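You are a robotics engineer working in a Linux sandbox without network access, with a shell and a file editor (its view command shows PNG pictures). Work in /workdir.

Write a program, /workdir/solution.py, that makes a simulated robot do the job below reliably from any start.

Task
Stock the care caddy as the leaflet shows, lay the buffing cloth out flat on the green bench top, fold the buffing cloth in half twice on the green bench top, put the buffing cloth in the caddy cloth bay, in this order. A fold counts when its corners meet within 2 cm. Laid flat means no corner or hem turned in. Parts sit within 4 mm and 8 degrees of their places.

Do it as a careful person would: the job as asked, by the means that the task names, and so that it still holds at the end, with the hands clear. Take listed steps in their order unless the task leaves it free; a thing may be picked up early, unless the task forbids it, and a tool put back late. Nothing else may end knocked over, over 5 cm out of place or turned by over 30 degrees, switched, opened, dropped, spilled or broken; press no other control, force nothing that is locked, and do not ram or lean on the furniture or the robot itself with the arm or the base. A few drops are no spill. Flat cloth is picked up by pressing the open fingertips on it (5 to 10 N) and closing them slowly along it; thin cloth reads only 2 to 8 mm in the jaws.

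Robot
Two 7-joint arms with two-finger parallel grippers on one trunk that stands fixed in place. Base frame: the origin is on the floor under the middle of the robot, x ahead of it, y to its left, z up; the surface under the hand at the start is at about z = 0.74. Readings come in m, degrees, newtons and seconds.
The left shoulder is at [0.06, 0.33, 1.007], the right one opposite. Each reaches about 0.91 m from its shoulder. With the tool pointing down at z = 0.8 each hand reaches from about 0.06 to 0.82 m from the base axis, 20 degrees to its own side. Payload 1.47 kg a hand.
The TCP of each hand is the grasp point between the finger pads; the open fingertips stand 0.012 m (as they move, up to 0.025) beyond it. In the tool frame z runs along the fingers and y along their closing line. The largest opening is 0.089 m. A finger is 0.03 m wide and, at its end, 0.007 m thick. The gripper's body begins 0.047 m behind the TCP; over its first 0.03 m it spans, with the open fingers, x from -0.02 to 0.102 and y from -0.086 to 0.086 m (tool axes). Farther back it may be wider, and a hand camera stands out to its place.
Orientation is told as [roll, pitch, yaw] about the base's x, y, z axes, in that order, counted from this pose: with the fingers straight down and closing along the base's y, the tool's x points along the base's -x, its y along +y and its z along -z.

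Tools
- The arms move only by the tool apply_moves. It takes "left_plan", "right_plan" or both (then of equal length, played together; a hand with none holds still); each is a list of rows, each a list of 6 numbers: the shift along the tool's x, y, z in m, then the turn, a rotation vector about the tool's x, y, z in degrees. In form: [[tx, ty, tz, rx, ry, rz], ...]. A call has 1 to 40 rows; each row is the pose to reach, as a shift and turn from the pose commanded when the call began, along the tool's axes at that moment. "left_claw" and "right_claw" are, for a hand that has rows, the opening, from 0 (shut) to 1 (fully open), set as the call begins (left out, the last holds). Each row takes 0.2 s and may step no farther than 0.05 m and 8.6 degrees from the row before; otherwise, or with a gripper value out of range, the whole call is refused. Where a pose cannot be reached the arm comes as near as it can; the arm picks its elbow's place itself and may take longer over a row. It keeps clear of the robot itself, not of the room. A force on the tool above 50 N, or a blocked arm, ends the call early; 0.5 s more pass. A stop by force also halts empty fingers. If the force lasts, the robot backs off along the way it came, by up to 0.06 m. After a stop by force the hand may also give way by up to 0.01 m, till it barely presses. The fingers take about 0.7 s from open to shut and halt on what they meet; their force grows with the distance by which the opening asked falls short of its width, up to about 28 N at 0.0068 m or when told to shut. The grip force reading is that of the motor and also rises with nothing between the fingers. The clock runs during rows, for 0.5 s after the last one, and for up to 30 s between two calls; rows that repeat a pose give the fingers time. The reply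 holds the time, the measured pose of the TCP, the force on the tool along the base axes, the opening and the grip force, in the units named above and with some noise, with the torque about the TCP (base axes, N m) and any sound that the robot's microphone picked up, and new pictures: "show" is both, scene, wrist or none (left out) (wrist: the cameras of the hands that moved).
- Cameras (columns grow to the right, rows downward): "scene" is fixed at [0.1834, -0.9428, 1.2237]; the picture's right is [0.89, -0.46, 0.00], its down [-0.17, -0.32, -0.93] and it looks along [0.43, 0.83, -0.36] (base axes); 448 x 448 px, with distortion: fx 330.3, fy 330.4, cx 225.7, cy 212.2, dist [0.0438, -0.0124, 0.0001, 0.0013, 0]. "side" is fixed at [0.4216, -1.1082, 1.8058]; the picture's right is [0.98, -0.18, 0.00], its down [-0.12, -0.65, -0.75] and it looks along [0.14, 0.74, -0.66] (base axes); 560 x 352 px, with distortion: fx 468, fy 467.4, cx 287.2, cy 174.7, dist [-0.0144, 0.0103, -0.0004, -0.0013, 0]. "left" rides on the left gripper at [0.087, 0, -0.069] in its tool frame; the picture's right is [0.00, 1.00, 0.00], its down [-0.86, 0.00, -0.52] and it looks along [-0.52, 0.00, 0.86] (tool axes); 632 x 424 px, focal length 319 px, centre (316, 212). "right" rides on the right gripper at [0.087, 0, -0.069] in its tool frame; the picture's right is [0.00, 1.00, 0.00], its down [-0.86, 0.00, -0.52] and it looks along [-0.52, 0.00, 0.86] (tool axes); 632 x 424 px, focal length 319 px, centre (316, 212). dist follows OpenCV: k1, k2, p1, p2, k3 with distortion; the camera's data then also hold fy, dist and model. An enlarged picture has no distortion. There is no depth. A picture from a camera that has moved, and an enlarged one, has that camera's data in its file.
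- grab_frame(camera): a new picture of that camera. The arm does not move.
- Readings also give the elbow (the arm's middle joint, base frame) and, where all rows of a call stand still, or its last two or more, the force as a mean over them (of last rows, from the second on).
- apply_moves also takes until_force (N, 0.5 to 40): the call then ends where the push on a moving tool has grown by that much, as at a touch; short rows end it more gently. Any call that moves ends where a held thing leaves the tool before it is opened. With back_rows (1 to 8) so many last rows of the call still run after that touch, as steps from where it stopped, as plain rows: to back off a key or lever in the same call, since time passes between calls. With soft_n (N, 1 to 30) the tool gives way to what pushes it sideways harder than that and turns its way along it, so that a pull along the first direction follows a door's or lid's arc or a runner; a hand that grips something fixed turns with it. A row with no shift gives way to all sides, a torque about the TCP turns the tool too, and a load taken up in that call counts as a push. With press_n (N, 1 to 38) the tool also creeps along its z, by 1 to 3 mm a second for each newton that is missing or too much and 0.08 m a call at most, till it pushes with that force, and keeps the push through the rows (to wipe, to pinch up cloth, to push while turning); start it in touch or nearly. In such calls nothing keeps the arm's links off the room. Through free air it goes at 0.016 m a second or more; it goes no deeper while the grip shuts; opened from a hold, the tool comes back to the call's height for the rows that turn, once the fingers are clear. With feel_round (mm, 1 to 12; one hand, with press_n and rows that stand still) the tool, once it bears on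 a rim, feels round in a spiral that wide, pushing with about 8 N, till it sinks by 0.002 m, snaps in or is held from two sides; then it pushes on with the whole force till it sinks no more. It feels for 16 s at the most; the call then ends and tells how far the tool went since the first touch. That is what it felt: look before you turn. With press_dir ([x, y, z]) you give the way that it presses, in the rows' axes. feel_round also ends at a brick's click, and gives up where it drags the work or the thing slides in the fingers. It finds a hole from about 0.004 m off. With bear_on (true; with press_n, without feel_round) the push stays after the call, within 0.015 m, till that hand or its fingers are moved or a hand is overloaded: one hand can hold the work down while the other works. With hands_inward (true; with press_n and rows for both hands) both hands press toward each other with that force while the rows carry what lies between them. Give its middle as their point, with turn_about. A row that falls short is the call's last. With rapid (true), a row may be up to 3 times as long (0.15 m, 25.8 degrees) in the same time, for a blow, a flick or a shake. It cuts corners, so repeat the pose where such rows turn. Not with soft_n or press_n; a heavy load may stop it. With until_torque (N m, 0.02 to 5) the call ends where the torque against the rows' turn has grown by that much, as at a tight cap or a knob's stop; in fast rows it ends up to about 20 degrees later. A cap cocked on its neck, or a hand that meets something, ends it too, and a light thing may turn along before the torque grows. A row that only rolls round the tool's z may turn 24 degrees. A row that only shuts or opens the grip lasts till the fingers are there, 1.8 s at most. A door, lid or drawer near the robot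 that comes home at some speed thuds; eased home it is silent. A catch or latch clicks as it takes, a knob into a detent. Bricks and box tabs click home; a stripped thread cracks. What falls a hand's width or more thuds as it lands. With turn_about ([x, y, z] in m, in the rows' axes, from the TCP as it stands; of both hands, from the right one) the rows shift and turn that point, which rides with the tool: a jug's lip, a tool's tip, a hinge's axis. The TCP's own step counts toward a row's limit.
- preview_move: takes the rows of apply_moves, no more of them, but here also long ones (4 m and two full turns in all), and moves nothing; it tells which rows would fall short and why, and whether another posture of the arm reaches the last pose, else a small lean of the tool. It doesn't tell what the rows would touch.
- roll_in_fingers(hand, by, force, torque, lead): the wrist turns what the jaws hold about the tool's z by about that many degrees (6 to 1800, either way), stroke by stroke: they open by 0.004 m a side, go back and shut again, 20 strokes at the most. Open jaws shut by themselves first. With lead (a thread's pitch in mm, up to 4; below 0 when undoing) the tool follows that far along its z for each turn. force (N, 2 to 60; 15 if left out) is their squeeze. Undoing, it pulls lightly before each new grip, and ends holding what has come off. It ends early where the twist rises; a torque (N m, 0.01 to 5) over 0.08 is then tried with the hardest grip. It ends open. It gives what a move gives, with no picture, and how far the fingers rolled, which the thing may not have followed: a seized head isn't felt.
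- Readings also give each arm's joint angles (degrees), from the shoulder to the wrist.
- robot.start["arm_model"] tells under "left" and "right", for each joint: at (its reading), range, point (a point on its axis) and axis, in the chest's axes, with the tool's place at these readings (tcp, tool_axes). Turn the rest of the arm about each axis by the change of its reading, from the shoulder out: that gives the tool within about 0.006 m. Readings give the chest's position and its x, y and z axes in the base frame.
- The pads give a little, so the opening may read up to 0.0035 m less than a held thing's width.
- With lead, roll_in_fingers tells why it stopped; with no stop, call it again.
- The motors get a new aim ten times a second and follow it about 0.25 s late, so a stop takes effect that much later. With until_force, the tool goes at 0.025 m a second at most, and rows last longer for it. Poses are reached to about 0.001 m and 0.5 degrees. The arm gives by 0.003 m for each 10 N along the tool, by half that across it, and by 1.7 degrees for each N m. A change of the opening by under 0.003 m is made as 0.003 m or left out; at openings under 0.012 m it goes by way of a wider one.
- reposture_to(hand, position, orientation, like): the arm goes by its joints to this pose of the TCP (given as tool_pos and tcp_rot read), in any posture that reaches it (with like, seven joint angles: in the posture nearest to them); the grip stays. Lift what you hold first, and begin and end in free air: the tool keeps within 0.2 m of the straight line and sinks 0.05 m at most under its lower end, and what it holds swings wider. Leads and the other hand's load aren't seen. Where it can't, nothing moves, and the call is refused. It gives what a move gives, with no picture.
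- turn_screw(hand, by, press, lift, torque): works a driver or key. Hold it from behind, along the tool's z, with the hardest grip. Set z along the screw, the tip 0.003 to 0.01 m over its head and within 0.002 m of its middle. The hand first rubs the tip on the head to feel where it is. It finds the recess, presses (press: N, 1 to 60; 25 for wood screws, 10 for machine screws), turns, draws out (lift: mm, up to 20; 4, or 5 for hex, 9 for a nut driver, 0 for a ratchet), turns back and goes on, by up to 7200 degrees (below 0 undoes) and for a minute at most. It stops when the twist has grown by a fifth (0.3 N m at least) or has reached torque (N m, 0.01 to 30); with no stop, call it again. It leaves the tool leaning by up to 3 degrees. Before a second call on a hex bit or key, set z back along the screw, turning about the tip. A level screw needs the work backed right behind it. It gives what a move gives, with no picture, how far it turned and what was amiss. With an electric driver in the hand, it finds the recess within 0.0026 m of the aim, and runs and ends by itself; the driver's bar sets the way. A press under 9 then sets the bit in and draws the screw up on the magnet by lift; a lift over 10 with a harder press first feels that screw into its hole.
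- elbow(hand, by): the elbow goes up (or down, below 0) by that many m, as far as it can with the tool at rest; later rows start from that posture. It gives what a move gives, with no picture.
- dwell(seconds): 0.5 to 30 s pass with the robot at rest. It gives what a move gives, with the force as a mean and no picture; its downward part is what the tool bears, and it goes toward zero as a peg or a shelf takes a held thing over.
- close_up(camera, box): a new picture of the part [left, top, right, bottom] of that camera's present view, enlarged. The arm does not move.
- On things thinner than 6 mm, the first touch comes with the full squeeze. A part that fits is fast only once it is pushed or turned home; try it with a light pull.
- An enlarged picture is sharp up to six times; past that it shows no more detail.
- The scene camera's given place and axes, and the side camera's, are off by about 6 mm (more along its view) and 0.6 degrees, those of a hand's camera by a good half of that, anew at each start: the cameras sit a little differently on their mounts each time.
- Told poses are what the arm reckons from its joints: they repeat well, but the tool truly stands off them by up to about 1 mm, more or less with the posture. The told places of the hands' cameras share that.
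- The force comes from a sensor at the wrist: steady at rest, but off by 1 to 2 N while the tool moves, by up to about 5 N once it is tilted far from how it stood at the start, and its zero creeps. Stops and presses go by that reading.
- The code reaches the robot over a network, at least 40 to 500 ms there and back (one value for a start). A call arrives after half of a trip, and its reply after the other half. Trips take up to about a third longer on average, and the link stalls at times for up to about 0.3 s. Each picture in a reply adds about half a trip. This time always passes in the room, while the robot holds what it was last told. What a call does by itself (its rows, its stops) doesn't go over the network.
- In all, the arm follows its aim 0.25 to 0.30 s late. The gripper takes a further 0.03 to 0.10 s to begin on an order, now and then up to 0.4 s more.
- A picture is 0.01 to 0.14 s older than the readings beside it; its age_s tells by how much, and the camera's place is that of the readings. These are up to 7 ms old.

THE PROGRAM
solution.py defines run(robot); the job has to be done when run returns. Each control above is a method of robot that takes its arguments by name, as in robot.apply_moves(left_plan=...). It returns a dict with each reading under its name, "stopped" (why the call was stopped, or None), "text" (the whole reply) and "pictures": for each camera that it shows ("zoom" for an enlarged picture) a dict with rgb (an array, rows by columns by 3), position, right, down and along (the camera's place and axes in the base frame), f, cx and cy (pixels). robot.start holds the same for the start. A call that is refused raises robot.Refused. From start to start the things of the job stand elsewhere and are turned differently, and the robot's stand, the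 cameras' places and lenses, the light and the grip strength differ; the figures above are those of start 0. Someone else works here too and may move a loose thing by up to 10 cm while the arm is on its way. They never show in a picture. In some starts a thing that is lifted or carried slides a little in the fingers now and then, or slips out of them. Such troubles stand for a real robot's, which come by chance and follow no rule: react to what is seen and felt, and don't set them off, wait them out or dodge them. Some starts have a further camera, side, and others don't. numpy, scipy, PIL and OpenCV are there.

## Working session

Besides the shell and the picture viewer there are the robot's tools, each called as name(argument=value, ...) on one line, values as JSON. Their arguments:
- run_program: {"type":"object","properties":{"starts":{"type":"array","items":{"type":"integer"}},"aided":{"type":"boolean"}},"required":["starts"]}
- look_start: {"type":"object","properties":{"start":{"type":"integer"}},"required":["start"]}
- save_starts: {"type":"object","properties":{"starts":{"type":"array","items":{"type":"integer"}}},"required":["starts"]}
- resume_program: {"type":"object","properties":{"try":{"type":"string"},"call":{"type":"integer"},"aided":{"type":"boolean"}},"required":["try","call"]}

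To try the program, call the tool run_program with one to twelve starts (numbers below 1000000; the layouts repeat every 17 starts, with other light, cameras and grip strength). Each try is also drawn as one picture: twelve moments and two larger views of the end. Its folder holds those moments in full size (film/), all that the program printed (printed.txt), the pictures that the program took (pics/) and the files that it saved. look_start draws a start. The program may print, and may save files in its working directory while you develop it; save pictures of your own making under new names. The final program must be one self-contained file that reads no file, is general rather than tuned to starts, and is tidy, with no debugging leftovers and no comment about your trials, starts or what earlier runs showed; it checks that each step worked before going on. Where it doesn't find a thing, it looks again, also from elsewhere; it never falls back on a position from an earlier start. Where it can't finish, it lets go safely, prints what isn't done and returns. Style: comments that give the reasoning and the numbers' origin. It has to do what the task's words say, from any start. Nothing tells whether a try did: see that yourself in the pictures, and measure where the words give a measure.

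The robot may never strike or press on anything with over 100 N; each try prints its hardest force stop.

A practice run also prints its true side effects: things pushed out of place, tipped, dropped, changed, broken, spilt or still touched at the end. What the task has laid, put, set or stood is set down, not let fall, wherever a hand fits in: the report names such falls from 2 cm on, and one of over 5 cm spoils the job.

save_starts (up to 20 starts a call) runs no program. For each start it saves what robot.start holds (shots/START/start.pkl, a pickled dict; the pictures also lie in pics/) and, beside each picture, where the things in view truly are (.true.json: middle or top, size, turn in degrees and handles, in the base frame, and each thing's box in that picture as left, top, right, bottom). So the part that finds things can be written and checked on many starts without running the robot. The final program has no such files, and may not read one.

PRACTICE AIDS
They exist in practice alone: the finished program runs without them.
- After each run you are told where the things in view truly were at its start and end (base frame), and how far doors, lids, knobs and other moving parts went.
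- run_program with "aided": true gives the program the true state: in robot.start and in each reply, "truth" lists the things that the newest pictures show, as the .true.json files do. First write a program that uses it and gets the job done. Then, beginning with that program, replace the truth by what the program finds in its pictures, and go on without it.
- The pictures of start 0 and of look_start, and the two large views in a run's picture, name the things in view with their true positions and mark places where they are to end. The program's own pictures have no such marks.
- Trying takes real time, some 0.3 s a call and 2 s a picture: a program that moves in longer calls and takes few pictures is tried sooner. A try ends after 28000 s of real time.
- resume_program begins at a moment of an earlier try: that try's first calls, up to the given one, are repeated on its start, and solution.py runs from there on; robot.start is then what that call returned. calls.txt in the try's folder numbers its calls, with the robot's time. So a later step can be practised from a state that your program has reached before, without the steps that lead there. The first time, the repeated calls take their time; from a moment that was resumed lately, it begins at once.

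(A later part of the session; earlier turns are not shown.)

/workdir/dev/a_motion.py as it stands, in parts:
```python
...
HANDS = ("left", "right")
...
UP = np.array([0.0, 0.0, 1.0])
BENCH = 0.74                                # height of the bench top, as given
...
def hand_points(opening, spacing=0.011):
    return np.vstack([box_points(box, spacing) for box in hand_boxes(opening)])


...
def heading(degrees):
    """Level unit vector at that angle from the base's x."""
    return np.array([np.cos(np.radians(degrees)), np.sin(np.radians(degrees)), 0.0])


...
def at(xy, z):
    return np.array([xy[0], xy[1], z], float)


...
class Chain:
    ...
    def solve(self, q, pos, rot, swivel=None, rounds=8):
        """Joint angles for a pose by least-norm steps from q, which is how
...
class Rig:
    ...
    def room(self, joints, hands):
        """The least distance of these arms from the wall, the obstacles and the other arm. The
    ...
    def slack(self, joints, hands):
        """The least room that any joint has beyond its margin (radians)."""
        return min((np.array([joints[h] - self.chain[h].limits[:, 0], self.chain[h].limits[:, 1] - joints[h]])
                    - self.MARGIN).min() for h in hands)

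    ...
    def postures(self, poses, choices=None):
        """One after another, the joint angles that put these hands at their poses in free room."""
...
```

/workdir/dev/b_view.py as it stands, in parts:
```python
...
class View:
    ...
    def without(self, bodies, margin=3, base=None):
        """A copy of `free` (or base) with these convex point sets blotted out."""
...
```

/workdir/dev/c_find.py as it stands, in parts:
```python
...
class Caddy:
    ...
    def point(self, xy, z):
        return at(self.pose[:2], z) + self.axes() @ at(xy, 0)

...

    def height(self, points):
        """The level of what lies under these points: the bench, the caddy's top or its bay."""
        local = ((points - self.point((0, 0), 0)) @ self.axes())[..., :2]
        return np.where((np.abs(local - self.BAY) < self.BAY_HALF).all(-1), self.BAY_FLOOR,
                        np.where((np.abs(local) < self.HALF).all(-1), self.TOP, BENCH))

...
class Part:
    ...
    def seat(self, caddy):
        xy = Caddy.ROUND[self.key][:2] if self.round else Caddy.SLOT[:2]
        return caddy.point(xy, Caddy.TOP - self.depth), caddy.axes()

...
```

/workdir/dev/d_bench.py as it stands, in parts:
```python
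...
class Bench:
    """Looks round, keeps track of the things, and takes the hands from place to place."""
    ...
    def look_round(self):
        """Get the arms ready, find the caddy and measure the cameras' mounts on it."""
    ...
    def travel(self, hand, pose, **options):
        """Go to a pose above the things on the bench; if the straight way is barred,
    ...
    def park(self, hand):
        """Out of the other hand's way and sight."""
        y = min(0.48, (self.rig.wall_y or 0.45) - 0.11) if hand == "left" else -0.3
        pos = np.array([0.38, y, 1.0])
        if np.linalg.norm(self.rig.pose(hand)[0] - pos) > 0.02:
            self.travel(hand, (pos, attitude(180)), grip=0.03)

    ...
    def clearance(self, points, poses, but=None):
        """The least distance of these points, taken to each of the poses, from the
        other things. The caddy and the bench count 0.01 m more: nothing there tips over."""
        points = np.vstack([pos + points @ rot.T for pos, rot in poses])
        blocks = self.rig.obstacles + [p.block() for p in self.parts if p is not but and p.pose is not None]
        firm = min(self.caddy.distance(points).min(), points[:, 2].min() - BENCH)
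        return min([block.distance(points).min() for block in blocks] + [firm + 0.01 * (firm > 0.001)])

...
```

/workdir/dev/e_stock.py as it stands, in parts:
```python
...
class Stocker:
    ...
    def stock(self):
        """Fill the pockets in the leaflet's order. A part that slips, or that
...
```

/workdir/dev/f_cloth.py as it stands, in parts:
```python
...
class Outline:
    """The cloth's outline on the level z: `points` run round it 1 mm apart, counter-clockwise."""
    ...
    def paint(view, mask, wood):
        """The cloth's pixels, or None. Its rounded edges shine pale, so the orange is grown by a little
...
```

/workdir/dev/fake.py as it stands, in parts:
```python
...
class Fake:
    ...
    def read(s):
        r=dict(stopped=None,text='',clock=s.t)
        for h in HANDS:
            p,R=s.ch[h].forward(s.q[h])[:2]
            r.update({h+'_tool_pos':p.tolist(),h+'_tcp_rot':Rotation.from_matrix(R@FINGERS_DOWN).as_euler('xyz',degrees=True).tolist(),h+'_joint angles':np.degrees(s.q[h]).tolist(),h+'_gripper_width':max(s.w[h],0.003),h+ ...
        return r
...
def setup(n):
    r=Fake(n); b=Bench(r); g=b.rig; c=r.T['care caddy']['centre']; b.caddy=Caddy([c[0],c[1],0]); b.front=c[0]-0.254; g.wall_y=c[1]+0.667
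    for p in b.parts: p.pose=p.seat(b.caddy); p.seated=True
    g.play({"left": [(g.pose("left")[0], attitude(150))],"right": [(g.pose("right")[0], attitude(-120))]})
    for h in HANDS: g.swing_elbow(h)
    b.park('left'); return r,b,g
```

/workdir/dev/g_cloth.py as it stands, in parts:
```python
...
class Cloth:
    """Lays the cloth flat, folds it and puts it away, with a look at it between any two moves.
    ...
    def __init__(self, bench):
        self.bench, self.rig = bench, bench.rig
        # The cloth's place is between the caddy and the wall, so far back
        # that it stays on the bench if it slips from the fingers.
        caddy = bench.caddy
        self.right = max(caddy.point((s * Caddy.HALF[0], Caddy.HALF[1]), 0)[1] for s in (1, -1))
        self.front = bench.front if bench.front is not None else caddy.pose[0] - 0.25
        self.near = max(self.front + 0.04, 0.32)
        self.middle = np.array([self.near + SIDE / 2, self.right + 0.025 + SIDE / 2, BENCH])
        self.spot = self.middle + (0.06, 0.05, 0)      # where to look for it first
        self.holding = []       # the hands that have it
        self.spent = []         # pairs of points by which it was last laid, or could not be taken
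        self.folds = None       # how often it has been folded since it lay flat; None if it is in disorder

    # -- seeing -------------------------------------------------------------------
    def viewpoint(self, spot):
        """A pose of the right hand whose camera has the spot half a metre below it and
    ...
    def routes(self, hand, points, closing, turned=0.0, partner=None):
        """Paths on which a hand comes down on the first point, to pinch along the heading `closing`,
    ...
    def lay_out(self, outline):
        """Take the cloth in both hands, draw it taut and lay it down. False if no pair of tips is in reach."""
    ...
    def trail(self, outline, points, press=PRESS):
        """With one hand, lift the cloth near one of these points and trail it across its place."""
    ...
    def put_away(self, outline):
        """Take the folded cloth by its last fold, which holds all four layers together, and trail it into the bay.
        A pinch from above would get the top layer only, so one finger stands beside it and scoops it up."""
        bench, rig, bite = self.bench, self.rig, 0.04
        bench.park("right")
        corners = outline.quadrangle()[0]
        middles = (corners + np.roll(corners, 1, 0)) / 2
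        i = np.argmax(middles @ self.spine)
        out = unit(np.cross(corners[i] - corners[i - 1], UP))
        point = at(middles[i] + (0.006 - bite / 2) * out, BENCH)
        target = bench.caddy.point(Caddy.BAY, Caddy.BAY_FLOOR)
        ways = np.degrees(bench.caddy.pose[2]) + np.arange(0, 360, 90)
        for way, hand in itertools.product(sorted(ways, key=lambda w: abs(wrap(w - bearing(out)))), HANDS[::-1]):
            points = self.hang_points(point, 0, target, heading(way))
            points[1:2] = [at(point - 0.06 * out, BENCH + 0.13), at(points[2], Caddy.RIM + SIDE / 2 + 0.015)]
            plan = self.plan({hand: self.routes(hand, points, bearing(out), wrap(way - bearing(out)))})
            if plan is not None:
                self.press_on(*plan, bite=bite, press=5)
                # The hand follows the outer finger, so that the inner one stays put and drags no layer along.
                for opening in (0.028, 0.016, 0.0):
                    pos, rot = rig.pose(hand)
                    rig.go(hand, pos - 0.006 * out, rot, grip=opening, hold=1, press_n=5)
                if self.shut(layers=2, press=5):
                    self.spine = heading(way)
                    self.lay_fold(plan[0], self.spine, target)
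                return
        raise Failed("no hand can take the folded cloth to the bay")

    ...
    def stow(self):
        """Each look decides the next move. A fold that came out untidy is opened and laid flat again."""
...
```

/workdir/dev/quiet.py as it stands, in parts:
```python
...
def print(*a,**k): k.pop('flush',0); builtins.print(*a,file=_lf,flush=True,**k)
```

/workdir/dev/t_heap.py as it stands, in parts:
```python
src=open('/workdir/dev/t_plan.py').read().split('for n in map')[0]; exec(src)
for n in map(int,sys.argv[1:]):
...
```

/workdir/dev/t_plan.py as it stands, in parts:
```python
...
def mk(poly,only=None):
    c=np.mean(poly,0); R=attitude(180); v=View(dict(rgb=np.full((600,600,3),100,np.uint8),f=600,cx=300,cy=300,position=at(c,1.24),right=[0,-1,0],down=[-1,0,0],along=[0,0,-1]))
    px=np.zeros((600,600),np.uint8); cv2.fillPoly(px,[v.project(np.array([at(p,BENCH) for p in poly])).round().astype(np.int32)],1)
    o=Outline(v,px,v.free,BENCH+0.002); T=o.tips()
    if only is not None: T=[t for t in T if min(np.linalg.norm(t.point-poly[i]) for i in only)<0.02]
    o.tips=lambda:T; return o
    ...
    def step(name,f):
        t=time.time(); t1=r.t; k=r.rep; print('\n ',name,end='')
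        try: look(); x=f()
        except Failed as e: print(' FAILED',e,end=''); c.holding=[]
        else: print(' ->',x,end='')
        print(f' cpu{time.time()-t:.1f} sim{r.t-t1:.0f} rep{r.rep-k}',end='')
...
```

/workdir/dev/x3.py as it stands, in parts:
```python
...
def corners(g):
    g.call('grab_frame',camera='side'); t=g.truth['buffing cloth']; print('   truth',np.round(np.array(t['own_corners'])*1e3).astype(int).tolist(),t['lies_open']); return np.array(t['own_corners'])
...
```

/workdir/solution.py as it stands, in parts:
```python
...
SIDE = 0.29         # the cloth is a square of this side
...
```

```bash
cd /workdir; for f in dbg.py quiet.py r1.py c1.py res.py mkres.py ld.py fake.py t_plan.py story.py both.sh show.py; do echo "#### $f"; cat dev/$f; done
```

```text
#### dbg.py


# ======================= DEBUG =======================
import time,pickle,traceback
np.set_printoptions(precision=1,suppress=True,linewidth=170)
_Rig=Rig
class Rig(_Rig):
    def __init__(s,robot):
        super().__init__(robot); s.truth={}; s.t0=time.time(); s.n=0; s.note(robot.start); s.tag=''; s.log=[]
    def note(s,r):
        for t in r.get('truth') or []: s.truth[t['name']]=t
    def call(s,name,**a):
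        try: r=super().call(name,**a)
        except s.robot.Refused as e: print('   REFUSED',name,e,a.get('hand'),a.get('like'),np.degrees(s.joints()[a.get('hand','left')])); raise
        s.note(r); s.n+=1
        if 'other arm' in r['text']: print('   ARMS',round(s.room(s.joints(),[]),3),[np.degrees(q).round().tolist() for q in s.joints().values()])
        for l in r['text'].split('\n'):
            if not l.startswith(('left_','right_','clock','chest','stops so far','taken','left joints allow','right joints allow')) and 'times; it has' not in l and 'as much as was asked' not in l and l.strip(): s.log.append(f'{s.n} {l}'); QUIET and any(q in l for q in QUIET) or print('   !',s.n,l[:160])
        return r
    def say(s,tag,h):
        r=s.now
        print(f"#{s.n} {tag} t={r['clock']} rt={time.time()-s.t0:.0f} {h[0]} p={r[h+'_tool_pos']} F={r[h+'_wrist_force']} w={r[h+'_gripper_width']} g={r[h+'_finger_force']} sw={np.degrees(Chain.swivel(s.chain[h].forward(s.joints()[h])[2])):.0f}",flush=True)
    def cloth(s):
        t=s.truth['buffing cloth']; print('  cloth',t['own_corners'],t['lies_open'],t['top_z']); return np.array(t['own_corners'])
    def play(s,paths,**k):
        try: return super().play(paths,**k)
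        except Failed:
            J=s.joints(); rows=s.rows({h:s.pose(h) for h in paths},paths,0.04,10.)
            for ps in zip(*rows.values()):
                J2=dict(J,**{h:s.chain[h].solve(J[h],*p) for h,p in zip(rows,ps)}); bad=any(q is None for q in J2.values())
                if bad or s.slack(J2,rows)<0 or s.room(J2,rows)<0.008:
                    print('   WHY',list(rows),[(p[0]*1000).round() for p in ps],[np.degrees(q).round() for q in J.values()],None if bad else (round(s.slack(J2,rows),2),round(s.room(J2,rows),3))); break
                J=J2
            raise
QUIET=[]
_hand_view=hand_view
def hand_view(rig,hand,reply=None):
    reply=reply or rig.call('grab_frame',camera=hand)
    v=_hand_view(rig,hand,reply); v.n=rig.n
    import sys
    pickle.dump(dict(pic=reply['pictures'].get('zoom') or reply['pictures'][hand],hand=hand,mount=rig.mount[hand],light=v.light,read={k:x for k,x in rig.now.items() if k not in('pictures','text')},truth=dict(rig.truth),who=sys._getframe(1).f_code.co_name),open(f'p{rig.n:03d}{hand[0]}.pkl','wb'))
    return v
#### quiet.py
# all prints go to a file, not to the reply
import builtins
_lf=open('log.txt','w')
def print(*a,**k): k.pop('flush',0); builtins.print(*a,file=_lf,flush=True,**k)
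#### r1.py
def _tr(s,g):
    t=s.rig.truth.get(g.part.name)
    if not t: return ''
    f,a=g.part_at(*s.rig.pose('right')); return (np.array(t['centre'])-f-a[:,2]*g.part.shape.height/2)@s.rig.pose('right')[1]*1e3,t['tilt']
def _d0(s,L):
    g=L['grasp']; print(f"#{s.rig.n} {g.part.key} up={g.part.upright()} yaw{g.yaw} p{g.pitch} sure={g.part.sure:.2f} low",(L['pose'][0]-g.part.pose[0])@L['rot']*1e3,round(L['agreed'],2),L['stopped'] or '')
def _d(s,L):
    g=L['grasp']; print(f"     held w={s.rig.opening('right')} dy={s.dy*1e3:.1f}",L['values']*[1e3,57.3],'match %.2f still %.2f'%(L['match'],L['still']),'true',*_tr(s,g))
def _d2(s,L):
    g=L['grasp']; f=g.part_at(*s.rig.pose('right'))[0]; print('     in:',L['miss'][:2]*1e3,(f-L['seat'])*1e3,'misfit',round(s.bench.misfit,2),'t',s.rig.now['clock'])
Stocker.debug=_d; Stocker.debug2=_d2; Stocker.debug0=_d0
def run(robot):
    b=Bench(robot)
    try:
        b.look_round(); print('cad',b.caddy.pose*[1e3,1e3,57.3],round(b.caddy.misfit,2),[p.key for p in b.parts if p.pose is None])
        Stocker(b).stock()
    except Exception: print(traceback.format_exc()[-600:])
    print('rt',round(time.time()-b.rig.t0),b.rig.now['clock'],[p.key for p in b.parts if not p.seated])
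#### c1.py
VAR={}
def _snap(s,tag):
    g=s.rig; cam='side' if 'side' in g.robot.start['pictures'] or getattr(g,'hasside',False) else 'scene'
    if not hasattr(g,'sv'): g.sv=View(g.robot.start['pictures'].get(cam) or g.call('grab_frame',camera=cam)['pictures'][cam])
    hs=list(s.holding) or None
    c=np.mean([s.fingertip(h) for h in hs],0) if hs else s.spot.copy(); c=(c+at(s.middle,(c[2]+BENCH)/2))/2
    u=g.sv.project(c); r=g.sv.f*0.22/np.linalg.norm(c-g.sv.pos); H,W=g.sv.rgb.shape[:2]
    u=np.clip(u,[1.5*r,r],[W-1.5*r,H-r])
    p=g.call('close_up',camera=cam,box=[int(u[0]-1.5*r),int(u[1]-r),int(u[0]+1.5*r),int(u[1]+r)])['pictures']['zoom']
    pickle.dump(dict(pic=p,truth=dict(g.truth)),open(f'x{g.n:03d}_{tag}.pkl','wb'))
def _cd(s,tag,hands,*a):
    r=s.rig.now; f=lambda v:np.round(np.array(v)*1e3).astype(int).tolist()
    print(f"#{s.rig.n} t={r['clock']:.0f} {tag}",*[f"{h[0]}{f(s.fingertip(h))} yaw{bearing(-s.rig.pose(h)[1][:,0])%360:.0f} ln{np.degrees(np.arccos(-s.rig.pose(h)[1][2,2])):.0f} sw{np.degrees(Chain.swivel(s.rig.chain[h].forward(s.rig.joints()[h])[2])):.0f} F{r[h+'_wrist_force']} w{r[h+'_gripper_width']*1e3:.1f}" for h in hands],*[f(x) for x in a])
    if tag in SNAP: _snap(s,tag)
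    if tag in WRIST and s.open>0.4:
        for h in hands:
            p=s.rig.call('close_up',camera=h,box=[226,170,406,350])['pictures']['zoom']; pickle.dump(dict(pic=p),open(f'w{s.rig.n:03d}_{tag}_{h[0]}.pkl','wb'))
    if tag=='sides':
        t=s.rig.truth.get('buffing cloth')
        s.open=1 if getattr(s,'folding',0) else a[2]**2/SIDE**2
        if t: print('    truth',f(t['own_corners']),t['lies_open'],t['top_z'])
SNAP=(); WRIST=('laid','open')
Cloth.debug=_cd; Cloth.variant=lambda s,k,d:VAR.get(k,d)
def run(robot):
    b=Bench(robot); g=b.rig
    try:
        b.look_round(); print('cad',b.caddy.pose*[1e3,1e3,57.3],round(b.caddy.misfit,2),[p.key for p in b.parts if p.pose is None],b.front,g.wall_y)
        st=Stocker(b)
        for p in b.parts:
            for _ in range(3):
                if not p.seated and (p.pose is None or p.pose[0][1]>b.caddy.pose[1]+0.12): st.stow(p)
        k=int(abs(robot.start['left_tool_pos'][0])*1e4); VAR.update(fold=(0,45,90,0)[k%4],bay=45+45*(k//2%2),rounds=6)
        if k%2: VAR['shares']=((45,45),(0,45),(0,0),(0,90),(90,90))
        print('CLOTH',g.n,VAR)
        c=Cloth(b); o=c.lay_flat(); print('FLAT',g.n); c.folding=1
        c.first_fold(o); o=c.look(BENCH+0.005); c.flat_corners(o); print('FOLD1',g.n)
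        c.second_fold(o); o=c.look(BENCH+0.008); c.flat_corners(o); print('FOLD2',g.n)
        c.put_away(o); o=c.look(BENCH+0.014,True); c.flat_corners(o)
    except Exception: print(traceback.format_exc()[-900:])
    print('rt',round(time.time()-g.t0),g.now['clock'],[p.key for p in b.parts if not p.seated])
#### res.py

def resumed(robot):
    b=Bench.__new__(Bench); g=b.rig=Rig(robot); b.steps=leaflet_steps(); b.parts=sum(b.steps,[])
    b.caddy=Caddy([0.532,-0.202,np.radians(0.0)]); b.front=0.278; g.wall_y=0.465
    b.leaflet=np.array([0.7560000000000003, -0.08799999999999963, 0.37401914291880917]); g.obstacles=Leaflet.blocks(b.leaflet); g.mount['right']=np.array([-0.0037793254936984945, 0.002228697612893456, 0.003484925975288879, -0.0022024294160156283, -0.0021986987802941173, -0.0020480123172380094]); g.hasside=True
    g.call('dwell',seconds=0.5)
    for p in b.parts: p.pose=p.seat(b.caddy); p.seated=True
    return b
#### mkres.py
# mkres.py RUN_startS -> dev/res.py : a bench as that run knew it
exec(open('/workdir/dev/ld.py').read())
run=sys.argv[1].replace('/','_start'); n=int(run.split('start')[1])
d=pickle.load(open(sorted(glob.glob(f'runs/{run}/p*r.pkl'))[-1],'rb')); c=d['truth']['care caddy']
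g,vs,T=shot(n%17); lf=Leaflet.find(vs); c0=T['care caddy']['centre']
open('/workdir/dev/res.py','w').write(f'''
def resumed(robot):
    b=Bench.__new__(Bench); g=b.rig=Rig(robot); b.steps=leaflet_steps(); b.parts=sum(b.steps,[])
    b.caddy=Caddy([{c['centre'][0]},{c['centre'][1]},np.radians({c['yaw']+90})]); b.front={c0[0]-0.254}; g.wall_y={c0[1]+0.667}
    b.leaflet=np.array({lf.tolist()}); g.obstacles=Leaflet.blocks(b.leaflet); g.mount['right']=np.array({d['mount'].tolist()}); g.hasside=True
    g.call('dwell',seconds=0.5)
    for p in b.parts: p.pose=p.seat(b.caddy); p.seated=True
    return b
''')
#### ld.py
import sys,pickle,glob,json,time
exec(''.join(open(f'/workdir/dev/{n}.py').read() for n in ('a_motion','b_view','c_find')))
np.set_printoptions(precision=2,suppress=True,linewidth=170)
class FakeRobot: pass
def shot(s):
    d=pickle.load(open(f'/workdir/shots/{s}/start.pkl','rb')); T={}
    for f in glob.glob(f'/workdir/shots/{s}/pics/*.true.json'):
        for t in json.load(open(f))['things']: T[t['name']]=t
    r=FakeRobot(); r.start=d; g=Rig(r)
    return g,[hand_view(g,h,d) for h in HANDS],T
def load(f):
    d=pickle.load(open(f,'rb')); v=View(d['pic'],d['mount'],d['light']); h=d['hand']; r=d['read']
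    rot=Rotation.from_euler('xyz',r[h+'_tcp_rot'],degrees=True).as_matrix()@FINGERS_DOWN; pos=np.array(r[h+'_tool_pos'])
    v.free=v.without([pos+box_points(b,0.02)@rot.T for b in hand_boxes(r[h+'_gripper_width'])[:10]],margin=4 if d['mount'].any() else 14)
    v.tool=pos,rot; v.d=d
    return v
def montage(ims,cols,name='v/a.png',size=(500,336)):
    ims=[cv2.resize(i,size,interpolation=cv2.INTER_AREA) for i in ims]
    while len(ims)%cols: ims.append(ims[0]*0)
    cv2.imwrite(name,np.vstack([np.hstack(ims[k:k+cols]) for k in range(0,len(ims),cols)]))
exec(open('/workdir/dev/f_cloth.py').read())
def outline_of(v,z=BENCH+0.002):
    m=v.free.copy(); T=v.d['truth'].get('care caddy')
    cube=np.indices((2,2,2)).reshape(3,-1).T*2-1
    if T and v.d['truth']['buffing cloth']['centre'][1]>T['centre'][1]+0.15: m=v.without([np.array(T['centre'])+cube*[0.1,0.166,0.017]])
    p=Outline.paint(v,m); return None if p is None else Outline(v,p,m,z)
def draw_outline(v,o,truth=None,size=500,span=0.42,c=None,marks=()):
    c=o.middle if c is None else c; k=size/span
    G=np.stack(np.meshgrid(c[0]+(size/2-np.arange(size))/k,c[1]+(size/2-np.arange(size))/k,indexing='ij'),-1); G=np.dstack([G,np.full((size,size),c[2])])
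    im=np.ascontiguousarray(v.sample(v.rgb,v.project(G))[:,:,::-1]); P=lambda p:(int(round(size/2-(p[1]-c[1])*k)),int(round(size/2-(p[0]-c[0])*k)))
    if o is not None:
        for p in o.points[::4]: cv2.circle(im,P(p),0,(255,255,255),-1)
        for t in o.tips():
            cv2.line(im,P(t.point),P(t.point-0.012*t.inward),(0,0,255),1); cv2.putText(im,'%.2f'%t.merit if t.merit>0.02 else '',P(t.point-0.022*t.inward+(0,0.012,0)),0,0.42,(0,255,255),1)
    for i,p in enumerate(truth if truth is not None else []):
        q=v.onto(v.project(np.array(p)),c[2]); cv2.circle(im,P(q),5,(255,0,0),1); cv2.putText(im,str(i),(P(q)[0]+5,P(q)[1]+14),0,0.45,(255,0,0),1)
    for p in marks: cv2.drawMarker(im,P(p),(255,0,255),cv2.MARKER_CROSS,10,2)
    return im
#### fake.py
# kinematic stand-in for the robot, for trying plans offline
import sys,pickle,glob,json,time
exec(''.join(open(f).read() for f in sorted(glob.glob('/workdir/dev/[a-h]_*.py'))))
np.set_printoptions(precision=3,suppress=True,linewidth=170)
class Fake:
    def __init__(s,n):
        s.start=pickle.load(open(f'/workdir/shots/{n}/start.pkl','rb')); s.T={}
        for f in glob.glob(f'/workdir/shots/{n}/pics/*.true.json'):
            for t in json.load(open(f))['things']: s.T[t['name']]=t
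        s.ch={h:Chain(s.start['arm_model'][h],np.array(s.start['chest position'])) for h in HANDS}
        s.q={h:np.radians(s.start[h+'_joint angles']) for h in HANDS}; s.w={h:0.089 for h in HANDS}; s.t=0; s.rep=0
    def read(s):
        r=dict(stopped=None,text='',clock=s.t)
        for h in HANDS:
            p,R=s.ch[h].forward(s.q[h])[:2]
            r.update({h+'_tool_pos':p.tolist(),h+'_tcp_rot':Rotation.from_matrix(R@FINGERS_DOWN).as_euler('xyz',degrees=True).tolist(),h+'_joint angles':np.degrees(s.q[h]).tolist(),h+'_gripper_width':max(s.w[h],0.003),h+'_wrist_force':[0,0,0]})
        return r
    def apply_moves(s,**k):
        for h in HANDS:
            if h+'_plan' in k:
                p,R=s.ch[h].forward(s.q[h])[:2]; rows=k[h+'_plan']
                if k.get('until_force')==3.5: rows=rows[:3]
                for row in rows:
                    q=s.ch[h].solve(s.q[h],p+R@row[:3],R@Rotation.from_rotvec(row[3:],degrees=True).as_matrix(),rounds=20); s.q[h]=s.q[h] if q is None else q
                if h+'_claw' in k: s.w[h]=k[h+'_claw']*0.089
        s.t+=0.2*len(rows)+0.7
        return s.read()
    def reposture_to(s,hand,position,orientation,like):
        s.q[hand]=np.radians(like); s.t+=2; s.rep+=1; return s.read()
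def setup(n):
    r=Fake(n); b=Bench(r); g=b.rig; c=r.T['care caddy']['centre']; b.caddy=Caddy([c[0],c[1],0]); b.front=c[0]-0.254; g.wall_y=c[1]+0.667
    for p in b.parts: p.pose=p.seat(b.caddy); p.seated=True
    g.play({"left": [(g.pose("left")[0], attitude(150))],"right": [(g.pose("right")[0], attitude(-120))]})
    for h in HANDS: g.swing_elbow(h)
    b.park('left'); return r,b,g
#### t_plan.py
exec(open('/workdir/dev/fake.py').read())
Cloth.variant=lambda s,k,d:d
def dbg(s,tag,hands,*a):
    if tag=='chose': print(' ',a[-1],end='')
    if tag=='stretched': print(' span%.2f'%(s.rig.pose('left')[0][1]-s.rig.pose('right')[0][1]),end='')
    if tag=='shut': print('  ',*[f"{h[0]}:yaw{bearing(-s.rig.pose(h)[1][:,0])%360:.0f} ln{np.degrees(np.arccos(-s.rig.pose(h)[1][2,2])):.0f} sw{np.degrees(Chain.swivel(s.rig.chain[h].forward(s.rig.joints()[h])[2])):.0f}" for h in hands],end='')
Cloth.debug=dbg
def mk(poly,only=None):
    c=np.mean(poly,0); R=attitude(180); v=View(dict(rgb=np.full((600,600,3),100,np.uint8),f=600,cx=300,cy=300,position=at(c,1.24),right=[0,-1,0],down=[-1,0,0],along=[0,0,-1]))
    px=np.zeros((600,600),np.uint8); cv2.fillPoly(px,[v.project(np.array([at(p,BENCH) for p in poly])).round().astype(np.int32)],1)
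    o=Outline(v,px,v.free,BENCH+0.002); T=o.tips()
    if only is not None: T=[t for t in T if min(np.linalg.norm(t.point-poly[i]) for i in only)<0.02]
    o.tips=lambda:T; return o
for n in map(int,sys.argv[1:]):
    r,b,g=setup(n); c=Cloth(b); print('\nstart',n,round(c.front,3),round(c.right,3),end='')
    def look():
        b.park('left'); P=c.viewpoint(c.spot); b.travel('right',P); print(' view',(P[0]+P[1]@CAMERA_AT-c.spot)[:2].round(2),end='')
    def step(name,f):
        t=time.time(); t1=r.t; k=r.rep; print('\n ',name,end='')
        try: look(); x=f()
        except Failed as e: print(' FAILED',e,end=''); c.holding=[]
        else: print(' ->',x,end='')
        print(f' cpu{time.time()-t:.1f} sim{r.t-t1:.0f} rep{r.rep-k}',end='')
    h=at(r.T['buffing cloth']['centre'],BENCH); m=c.middle; S=SIDE/2
    H=[h+(0.03,0.12,0),h+(-0.06,0.02,0),h+(-0.02,-0.1,0),h+(0.06,-0.02,0)]
    step('heap',lambda:c.lay_out(mk(H)))
    step('trail',lambda:c.trail(mk(H)))
    C=[m+(-S,S,0),m+(-S,-S,0),m+(S,-S,0),m+(S,S,0)]
    for nm,only in (('near',(0,1)),('far',(2,3)),('left',(0,3)),('right',(1,2))): step(nm,lambda:c.lay_out(mk(C,only)))
    step('fold1',lambda:c.first_fold(mk(C)))
    step('fold2',lambda:c.second_fold(mk([m+(0,S,0),m+(0,-S,0),C[2],C[3]])))
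    step('bay',lambda:c.put_away(mk([m,m+(0,-S,0),C[2],m+(S,0,0)])))
#### story.py
# story.py RUN_startS [from [to]]: top views and side snapshots in order
exec(open('/workdir/dev/ld.py').read())
import os
ims=[]; N=330
for spec in sys.argv[1:]:
    run,*r=spec.split(':'); lo=int(r[0]) if r and r[0] else 0; hi=int(r[1]) if len(r)>1 else 9999
    run=run.replace('/','_start')
    fs=sorted(glob.glob(f'runs/{run}/p*r.pkl')+glob.glob(f'runs/{run}/x*.pkl'),key=lambda f:int(os.path.basename(f)[1:4]))
    for f in fs:
        b=os.path.basename(f); n=int(b[1:4])
        if not lo<=n<=hi: continue
        if b[0]=='x':
            im=pickle.load(open(f,'rb'))['pic']['rgb'][:,:,::-1]; h,w=im.shape[:2]; im=np.ascontiguousarray(im[:,max(w-h,0)//2:max(w-h,0)//2+h])
        else:
            d=pickle.load(open(f,'rb'))
            if d['who'] not in ('look','enlarged') or d['pic']['f']<345: continue
            v=load(f); o=outline_of(v)
            if o is None: continue
            im=draw_outline(v,o,d['truth'].get('buffing cloth',{}).get('own_corners'),size=N,span=max(0.25,np.ptp(o.points,axis=0).max()+0.07))
        im=cv2.resize(im,(N,N),interpolation=cv2.INTER_AREA); cv2.putText(im,run.split('start')[1]+' '+b[1:-4],(4,16),0,0.5,(255,255,255),2); ims.append(im)
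montage(ims,min(6,len(ims)),size=(N,N)); print(len(ims))
#### both.sh
#!/bin/sh
# both.sh RUN/S : top views above, wrist close-ups below
cd /workdir; python3 dev/show.py $(echo $1 | sed 's#/#_start#') ${2:-4} 'w*'; cp v/a.png v/b.png; python3 dev/story.py $1; python3 -c "
import cv2,numpy as np
a=cv2.imread('v/a.png');b=cv2.imread('v/b.png');k=min(b.shape[1]/a.shape[1],1.5);a=cv2.resize(a,None,fx=k,fy=k);A=np.zeros((a.shape[0],b.shape[1],3),np.uint8);A[:,:a.shape[1]]=a[:,:b.shape[1]];k=1600/b.shape[1];cv2.imwrite('v/a.png',cv2.resize(np.vstack([A,b]),None,fx=k,fy=k,interpolation=cv2.INTER_AREA))"
#### show.py
import sys,cv2,pickle,numpy as np,glob,os
run=sorted(glob.glob(f'runs/{sys.argv[1]}*'))[-1]; names=sys.argv[2:]
cols=3
if names and names[0].isdigit() and len(names[0])==1: cols=int(names[0]); names=names[1:]
fs=[]
for n in names or ['*']: fs+=sorted(glob.glob(f'{run}/{n}.pkl'))
ims=[]
for f in fs:
    d=pickle.load(open(f,'rb'))
    if not isinstance(d,dict) or 'pic' not in d: continue
    im=d['pic']['rgb'][:,:,::-1]; k=min(500/im.shape[1],336/im.shape[0]); im=cv2.resize(im,None,fx=k,fy=k,interpolation=cv2.INTER_AREA)
    c=np.zeros((336,500,3),np.uint8); c[:im.shape[0],:im.shape[1]]=im[:336,:500]
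    cv2.putText(c,os.path.basename(f)[:-4],(5,18),0,0.6,(0,0,255),2); ims.append(c)
while len(ims)%cols: ims.append(ims[0]*0)
cv2.imwrite('v/a.png',np.vstack([np.hstack(ims[k:k+cols]) for k in range(0,len(ims),cols)]))
```

```bash
cd /workdir; python3 - <<'E'
import re
def sub(f,a,b,n=1):
    s=open(f).read(); assert s.count(a)>=1,(f,a); open(f,'w').write(s.replace(a,b) if n==0 else s.replace(a,b,n))
sub('dev/c_find.py','''    def height(self, points):
        """The level of what lies under''','''    def corners(self):
        return np.array([self.point((x * self.HALF[0], y * self.HALF[1]), z)
                         for x in (1, -1) for y in (1, -1) for z in (BENCH, self.TOP)])

    def height(self, points):
        """The level of what lies under''')
sub('dev/g_cloth.py','Caddy.RIM','Caddy.TOP')
sub('dev/g_cloth.py','''None if it is in disorder
''','''None if it is in disorder
        self.spine = None       # the way that its second fold faces
''')
sub('dev/ld.py','''    if T and v.d['truth']['buffing cloth']['centre'][1]>T['centre'][1]+0.15: m=v.without([np.array(T['centre'])+cube*[0.1,0.166,0.017]])
    p=Outline.paint(v,m);''','''    wood=v.without([np.array(T['centre'])+cube*[0.1,0.166,0.017]],base=np.ones_like(m))==0 if T else m<-1
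    p=Outline.paint(v,m,wood);''')
sub('dev/t_plan.py',"c.trail(mk(H))","c.trail(mk(H),H)")
sub('dev/t_plan.py',"    step('bay',","    c.spine=heading(90) if c.spine is None else c.spine; c.spot=m\n    step('bay',")
sub('dev/fake.py',"max(s.w[h],0.003)","max(s.w[h],0.007)")
sub('dev/fake.py',"if k.get('until_force')==3.5","if k.get('until_force')==2.0")
E
cat > dev/h_run.py <<'E'


# ---------------------------------------------------------------------------
# The job
# ---------------------------------------------------------------------------
def run(robot):
    bench = Bench(robot)
    try:
        bench.look_round()
        Stocker(bench).stock()
        Cloth(bench).stow()
    except (Failed, robot.Refused) as trouble:
        print(f"Not done: {trouble}.")
    for hand in HANDS:
        bench.park(hand)
E
time python3 dev/t_plan.py 4 11 12 14 15
```

```text
start 4 0.278 -0.036
  heap view [-0.01 -0.  ] -> False cpu2.0 sim3 rep0
  trail view [-0.01 -0.  ]   l:yaw180 ln0 sw-46 -> None cpu0.5 sim28 rep3
  near view [-0.01 -0.  ]  [0. 0.]   r:yaw180 ln0 sw0 l:yaw180 ln0 sw-46 span0.23 -> True cpu1.1 sim33 rep2
  far view [-0.01 -0.  ]  [0. 0.]   r:yaw180 ln0 sw-0 l:yaw180 ln0 sw-31 span0.22 FAILED the arms have no clear way with the cloth cpu1.3 sim24 rep1
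  left view [-0.01 -0.  ] -> False cpu4.8 sim3 rep0
  right view [-0.01 -0.  ] -> False cpu2.7 sim1 rep0
  fold1 view [-0.01 -0.  ]   r:yaw270 ln0 sw-2 l:yaw270 ln0 sw-31 -> None cpu0.3 sim20 rep0
  fold2 view [-0.01 -0.  ]   l:yaw180 ln0 sw-27 -> None cpu0.5 sim30 rep1
  bay view [-0.01 -0.  ]   r:yaw180 ln0 sw-1 -> None cpu0.4 sim36 rep2
start 11 0.378 0.064
  heap view [-0.09 -0.04] -> False cpu5.1 sim2 rep0
  trail view [-0.09 -0.04]   l:yaw180 ln0 sw-32 -> None cpu0.5 sim23 rep0
  near view [-0.01 -0.  ]  [0. 0.]   r:yaw180 ln0 sw-2 l:yaw180 ln0 sw-24 span0.23 -> True cpu1.6 sim31 rep1
  far view [-0.01 -0.  ]  [0. 0.]   r:yaw180 ln20 sw6 l:yaw180 ln0 sw-45 span0.22 -> True cpu1.7 sim32 rep1
  left view [-0.01 -0.  ]  [0.   0.09]   r:yaw180 ln30 sw11 l:yaw90 ln0 sw16 span0.25 -> True cpu7.9 sim48 rep3
  right view [-0.01 -0.  ] -> False cpu6.6 sim13 rep3
  fold1 view [-0.01 -0.  ]   r:yaw270 ln0 sw-1 l:yaw270 ln0 sw-33 -> None cpu0.5 sim22 rep1
  fold2 view [-0.01 -0.  ]   l:yaw180 ln0 sw-31 -> None cpu0.5 sim35 rep3
  bay view [-0.01 -0.  ]   r:yaw180 ln30 sw20 -> None cpu1.0 sim40 rep3
start 12 0.278 0.164
  heap view [-0.01 -0.16] -> False cpu5.2 sim2 rep0
  trail view [-0.01 -0.16]   l:yaw180 ln0 sw-34 -> None cpu1.1 sim22 rep0
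  near view [-0.09 -0.04]  [0. 0.]   r:yaw180 ln0 sw-0 l:yaw180 ln0 sw-12 span0.23 -> True cpu1.6 sim37 rep4
  far view [-0.01 -0.08]  [0. 0.]   r:yaw180 ln20 sw10 l:yaw180 ln0 sw-18 span0.22 -> True cpu2.2 sim40 rep5
  left view [-0.09 -0.04]  [0. 0.]   r:yaw270 ln40 sw-17 l:yaw90 ln0 sw18 span0.23 -> True cpu5.9 sim53 rep7
  right view [-0.01 -0.08] -> False cpu6.7 sim11 rep1
  fold1 view [-0.01 -0.08]   r:yaw270 ln0 sw0 l:yaw270 ln0 sw-29 -> None cpu0.7 sim24 rep2
  fold2 view [-0.01 -0.08]   l:yaw180 ln0 sw-33 -> None cpu0.7 sim32 rep2
  bay view [-0.01 -0.08]   l:yaw180 ln0 sw-33 -> None cpu1.4 sim40 rep4
start 14 0.428 -0.036
  heap view [-0.1  0. ] -> False cpu4.3 sim3 rep0
  trail view [-0.1  0. ]   l:yaw180 ln0 sw-31 -> None cpu0.6 sim27 rep2
  near view [-0.01 -0.  ]  [0. 0.]   r:yaw180 ln0 sw0 l:yaw180 ln0 sw-30 span0.23 -> True cpu1.3 sim36 rep3
  far view [-0.01 -0.  ]  [0. 0.]   r:yaw180 ln20 sw7 l:yaw180 ln0 sw-37 span0.22 -> True cpu1.8 sim35 rep2
  left view [-0.01 -0.  ] -> False cpu5.9 sim10 rep1
  right view [-0.01 -0.  ] -> False cpu7.5 sim1 rep0
  fold1 view [-0.01 -0.  ]   r:yaw270 ln0 sw-0 l:yaw270 ln0 sw-32 -> None cpu0.4 sim24 rep2
  fold2 view [-0.01  0.  ]   l:yaw180 ln0 sw-30 -> None cpu0.5 sim33 rep2
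  bay view [-0.01 -0.  ]   r:yaw180 ln20 sw7 -> None cpu0.7 sim39 rep3
start 15 0.228 0.014
  heap view [-0.01 -0.  ] -> False cpu1.1 sim3 rep0
  trail view [-0.01 -0.  ]   l:yaw180 ln0 sw-30 -> None cpu0.3 sim26 rep2
  near view [-0.01 -0.  ]  [0. 0.]   r:yaw180 ln0 sw0 l:yaw180 ln0 sw-35 span0.23 -> True cpu1.2 sim31 rep1
  far view [-0.01 -0.  ] -> False cpu2.6 sim6 rep0
  left view [-0.01 -0.  ] -> False cpu4.9 sim1 rep0
  right view [-0.01 -0.  ] -> False cpu2.4 sim1 rep0
  fold1 view [-0.01 -0.  ]   r:yaw270 ln0 sw-0 l:yaw270 ln0 sw-26 -> None cpu0.4 sim22 rep1
  fold2 view [-0.01 -0.  ]   l:yaw180 ln0 sw-33 -> None cpu0.4 sim32 rep2
  bay view [-0.01 -0.  ]   r:yaw180 ln0 sw0 -> None cpu0.4 sim41 rep4
real	1m43.291s
user	1m43.198s
sys	0m0.340s
```

```bash
cd /workdir; cat > dev/t_why.py <<'E'
src=open('/workdir/dev/t_plan.py').read().split('for n in map')[0]
exec(src)
n=int(sys.argv[1]); what=sys.argv[2]
r,b,g=setup(n); c=Cloth(b)
_routes=c.routes; _plan=c.plan; _reach=c.reach; _clear=c.clear
def reach(hand,point,yaw,partner=None):
    p=_reach(hand,point,yaw,partner)
    if p is None: print('     no reach',hand,point,round(yaw),partner)
    return p
def clear(poses):
    x=_clear(poses)
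    if not x: print('     not clear',[round(b.clearance(hand_points(c.BITE,0.02),[(p+0.004*UP,R)]),3) for p,R in poses])
    return x
def plan(routes):
    p=_plan(routes); print('  plan',{h:len(x) for h,x in routes.items()},p is not None)
    if p is None and all(routes.values()):
        paths={h:x[0] for h,x in routes.items()}
        for J in itertools.islice(g.postures({h:x[0] for h,x in paths.items()}),2):
            rows=g.rows({h:x[0] for h,x in paths.items()},{h:x[1:] for h,x in paths.items()},0.06,15.)
            for ps in zip(*rows.values()):
                J2=dict(J,**{h:g.chain[h].solve(J[h],*p) for h,p in zip(rows,ps)}); bad=any(q is None for q in J2.values())
                if bad or g.slack(J2,rows)<-0.0 or g.room(J2,rows)<0.008:
                    print('     WHY',[(p[0]*1000).round() for p in ps],[np.degrees(q).round() for q in J.values()],None if bad else (round(g.slack(J2,rows),2),round(g.room(J2,rows),3))); break
                J=J2
            break
        else: print('     no start posture',[x[0][0] for x in paths.values()])
    return p
c.reach=reach; c.clear=clear; c.plan=plan
h=at(r.T['buffing cloth']['centre'],BENCH); m=c.middle; S=SIDE/2
H=[h+(0.03,0.12,0),h+(-0.06,0.02,0),h+(-0.02,-0.1,0),h+(0.06,-0.02,0)]
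C=[m+(-S,S,0),m+(-S,-S,0),m+(S,-S,0),m+(S,S,0)]
print(h,m,g.wall_y,b.leaflet)
b.travel('right',c.viewpoint(c.spot))
o=mk(H) if what=='heap' else mk(C,dict(near=(0,1),far=(2,3),left=(0,3),right=(1,2))[what])
print(c.lay_out(o))
E
python3 dev/t_why.py 4 heap; python3 dev/t_why.py 15 far; python3 dev/t_why.py 4 left;  python3 dev/t_why.py 4 right
```

```text
[0.571 0.201 0.74 ] [0.467 0.136 0.74 ] 0.465 [ 0.756 -0.088  0.374]
     no reach left [0.32  0.152 1.039] 0 None
  plan {'left': 1, 'right': 2} False
     no start posture [array([0.591, 0.277, 0.885]), array([0.561, 0.142, 0.885])]
     no reach left [0.32  0.149 1.039] 0 None
  plan {'left': 1, 'right': 2} False
     no start posture [array([0.591, 0.277, 0.885]), array([0.573, 0.144, 0.885])]
     no reach left [0.32  0.143 1.039] -45 None
  plan {'left': 1, 'right': 2} False
     no start posture [array([0.578, 0.273, 0.885]), array([0.573, 0.144, 0.885])]
     no reach left [0.32  0.135 1.039] 0 None
  plan {'left': 1, 'right': 2} False
     no start posture [array([0.591, 0.277, 0.885]), array([0.565, 0.154, 0.887])]
  plan {'left': 2, 'right': 2} False
     no start posture [array([0.583, 0.256, 0.887]), array([0.565, 0.154, 0.887])]
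False
[0.472 0.24  0.74 ] [0.467 0.186 0.74 ] 0.515 [0.654 0.028 0.105]
     no reach left [0.32  0.289 1.039] 0 None
     not clear [np.float64(0.038), np.float64(0.0), np.float64(0.099), np.float64(0.286), np.float64(0.037), np.float64(0.0), np.float64(0.0)]
     no reach right [0.597 0.073 0.86 ] 0 None
  plan {'left': 1, 'right': 0} False
     no reach left [0.32  0.296 1.039] 0 None
     not clear [np.float64(0.064), np.float64(0.009), np.float64(0.106), np.float64(0.287), np.float64(0.039), np.float64(0.0), np.float64(0.0)]
     no reach right [0.585 0.067 0.86 ] 45 None
  plan {'left': 1, 'right': 0} False
     not clear [np.float64(0.054), np.float64(0.0), np.float64(0.114), np.float64(0.314), np.float64(0.04), np.float64(0.0), np.float64(0.0)]
     not clear [np.float64(0.064), np.float64(0.009), np.float64(0.106), np.float64(0.287), np.float64(0.039), np.float64(0.0), np.float64(0.0)]
     no reach right [0.585 0.067 0.86 ] 45 None
  plan {'left': 1, 'right': 0} False
     no reach left [0.32  0.308 1.039] 0 None
     no reach right [0.32  0.08  1.039] 90 None
  plan {'left': 1, 'right': 1} False
     WHY [array([599., 308., 770.]), array([599.,  80., 770.])] [array([ 54.,  32., -53., 122.,  37.,  44., -24.]), array([ 40.,  44.,   0.,  83.,  -0.,  53., -50.])] (np.float64(0.84), np.float64(0.007))
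     no reach right [0.32  0.08  1.039] 90 None
  plan {'left': 2, 'right': 1} False
     WHY [array([599., 325., 770.]), array([599.,  80., 770.])] [array([ 51.,  31., -52., 122.,  36.,  44.,  65.]), array([ 40.,  44.,   0.,  83.,  -0.,  53., -50.])] (np.float64(0.84), np.float64(0.007))
False
[0.571 0.201 0.74 ] [0.467 0.136 0.74 ] 0.465 [ 0.756 -0.088  0.374]
     no reach left [0.32  0.239 1.039] 0 None
     no reach right [0.579 0.266 0.86 ] 90 None
  plan {'left': 1, 'right': 1} False
     WHY [array([325., 235., 945.]), array([461., 164., 946.])] [array([ 160.,   41., -143.,  154.,   26.,   65.,   35.]), array([ 19.,  51.,  54.,  70., -43.,  70.,  33.])] (np.float64(0.03), np.float64(-0.003))
     no reach left [0.32  0.246 1.039] 0 None
     no reach right [0.585 0.254 0.74 ] 135 None
     no reach right [0.585 0.254 0.74 ] -45 None
  plan {'left': 1, 'right': 0} False
     no reach left [0.348 0.254 0.86 ] 45 None
     no reach right [0.585 0.254 0.74 ] 135 None
     no reach right [0.585 0.254 0.74 ] -45 None
  plan {'left': 1, 'right': 0} False
     no reach left [0.32  0.258 1.039] 0 None
     no reach right [0.32  0.03  1.039] 90 None
  plan {'left': 1, 'right': 1} False
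     WHY [array([354., 266., 825.]), array([588., 245., 827.])] [array([ 146.,   38., -134.,  155.,   32.,   57.,   77.]), array([  34.,   61.,   29.,   49.,  -29.,   56., -122.])] (np.float64(0.19), np.float64(-0.006))
     no reach left [0.336 0.248 0.86 ] 0 None
     no reach right [0.32  0.03  1.039] 90 None
  plan {'left': 1, 'right': 1} False
     no start posture [array([0.336, 0.248, 0.885]), array([0.592, 0.242, 0.886])]
     no reach left [0.629 0.239 1.039] 360 None
     no reach right [0.629 0.03  1.039] 360 None
     no reach right [0.354 0.266 0.86 ] 90 None
  plan {'left': 1, 'right': 0} False
     no reach left [0.629 0.246 1.039] 360 None
     no reach right [0.348 0.254 0.86 ] 45 None
  plan {'left': 1, 'right': 1} False
     no start posture [array([0.579, 0.266, 0.885]), array([0.348, 0.254, 0.885])]
     no reach left [0.629 0.251 1.039] 405 None
     no reach right [0.348 0.254 0.86 ] 45 None
  plan {'left': 1, 'right': 1} False
     no start posture [array([0.585, 0.254, 0.885]), array([0.348, 0.254, 0.885])]
     no reach left [0.629 0.258 1.039] 360 None
     no reach right [0.387 0.221 0.86 ] 45 None
  plan {'left': 1, 'right': 1} False
     no start posture [array([0.579, 0.266, 0.885]), array([0.336, 0.248, 0.885])]
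     no reach left [0.63  0.225 0.86 ] 405 None
     no reach right [0.385 0.225 0.86 ] 45 None
  plan {'left': 1, 'right': 1} False
     no start posture [array([0.597, 0.248, 0.885]), array([0.336, 0.248, 0.885])]
False
[0.571 0.201 0.74 ] [0.467 0.136 0.74 ] 0.465 [ 0.756 -0.088  0.374]
     no reach left [0.629 0.239 1.039] 0 None
     no reach right [0.612 0.037 0.86 ] 45 None
  plan {'left': 1, 'right': 1} False
     WHY [array([403.,  37., 885.]), array([612.,  37., 885.])] [array([115.,  21., -74., 131.,  28.,  47.,  82.]), array([ 12.,  46.,  32.,  76., -25.,  64., -14.])] (np.float64(0.75), np.float64(0.006))
     no reach left [0.629 0.246 1.039] 0 None
     no reach right [0.585 0.017 0.86 ] 45 None
  plan {'left': 1, 'right': 1} False
     WHY [array([440.,  72., 914.]), array([619.,  45., 914.])] [array([119.,  14., -80., 128.,  18.,  51.,  72.]), array([ 19.,  49.,  28.,  62., -22.,  73.,  44.])] (np.float64(0.77), np.float64(-0.016))
     no reach left [0.629 0.251 1.039] 45 None
     no reach left [0.348 0.017 0.86 ] -45 None
     no reach right [0.585 0.017 0.86 ] 45 None
  plan {'left': 0, 'right': 1} False
     no reach left [0.629 0.258 1.039] 0 None
     no reach right [0.335 0.01  0.745] -270 None
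     no reach right [0.597 0.023 0.86 ] 0 None
  plan {'left': 1, 'right': 0} False
     no reach left [0.336 0.023 0.86 ] 0 None
     no reach right [0.335 0.01  0.745] -270 None
     no reach right [0.597 0.023 0.86 ] 0 None
  plan {'left': 1, 'right': 0} False
     no reach left [0.32  0.239 1.039] 360 None
     no reach right [0.354 0.005 0.86 ] 90 None
  plan {'left': 1, 'right': 1} False
     WHY [array([535.,  37., 885.]), array([325.,  37., 885.])] [array([ 14.,  28.,  20., 101., -12.,  54., -17.]), array([ 47.,   6.,   6., 130.,  -1.,  44., -70.])] (np.float64(0.75), np.float64(0.003))
     no reach left [0.32  0.246 1.039] 360 None
     no reach right [0.32  0.03  1.039] 405 None
  plan {'left': 1, 'right': 1} False
     WHY [array([500.,  72., 915.]), array([320.,  45., 914.])] [array([ 15.,  23.,  19., 103.,  -9.,  56.,  -7.]), array([ 48.,   4.,   7., 127.,  -1.,  49.,  56.])] (np.float64(0.81), np.float64(-0.013))
     no reach right [0.32  0.03  1.039] 405 None
  plan {'left': 2, 'right': 1} False
     WHY [array([505.,  82., 915.]), array([319.,  45., 914.])] [array([ 13.,  22.,  20., 103.,  -9.,  56., 126.]), array([ 48.,   4.,   7., 127.,  -1.,  49.,  56.])] (np.float64(0.18), np.float64(-0.006))
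     no reach left [0.32  0.258 1.039] 360 None
     no reach right [0.31  0.055 0.86 ] 405 None
  plan {'left': 1, 'right': 1} False
     WHY [array([502.,  75., 915.]), array([311.,  51., 914.])] [array([ 14.,  23.,  19., 102.,  -9.,  56.,  -8.]), array([ 50.,   4.,   7., 127.,  -1.,  49.,  13.])] (np.float64(0.8), np.float64(-0.005))
     no reach left [0.597 0.023 0.86 ] 0 None
     no reach right [0.307 0.055 0.86 ] 405 None
  plan {'left': 1, 'right': 1} False
     WHY [array([486., 118., 936.]), array([311.,  48., 936.])] [array([ 11.,  13.,  19., 111.,  -5.,  57.,  83.]), array([ 49.,   1.,   7., 125.,  -0.,  53.,   6.])] (np.float64(0.83), np.float64(-0.007))
False
```

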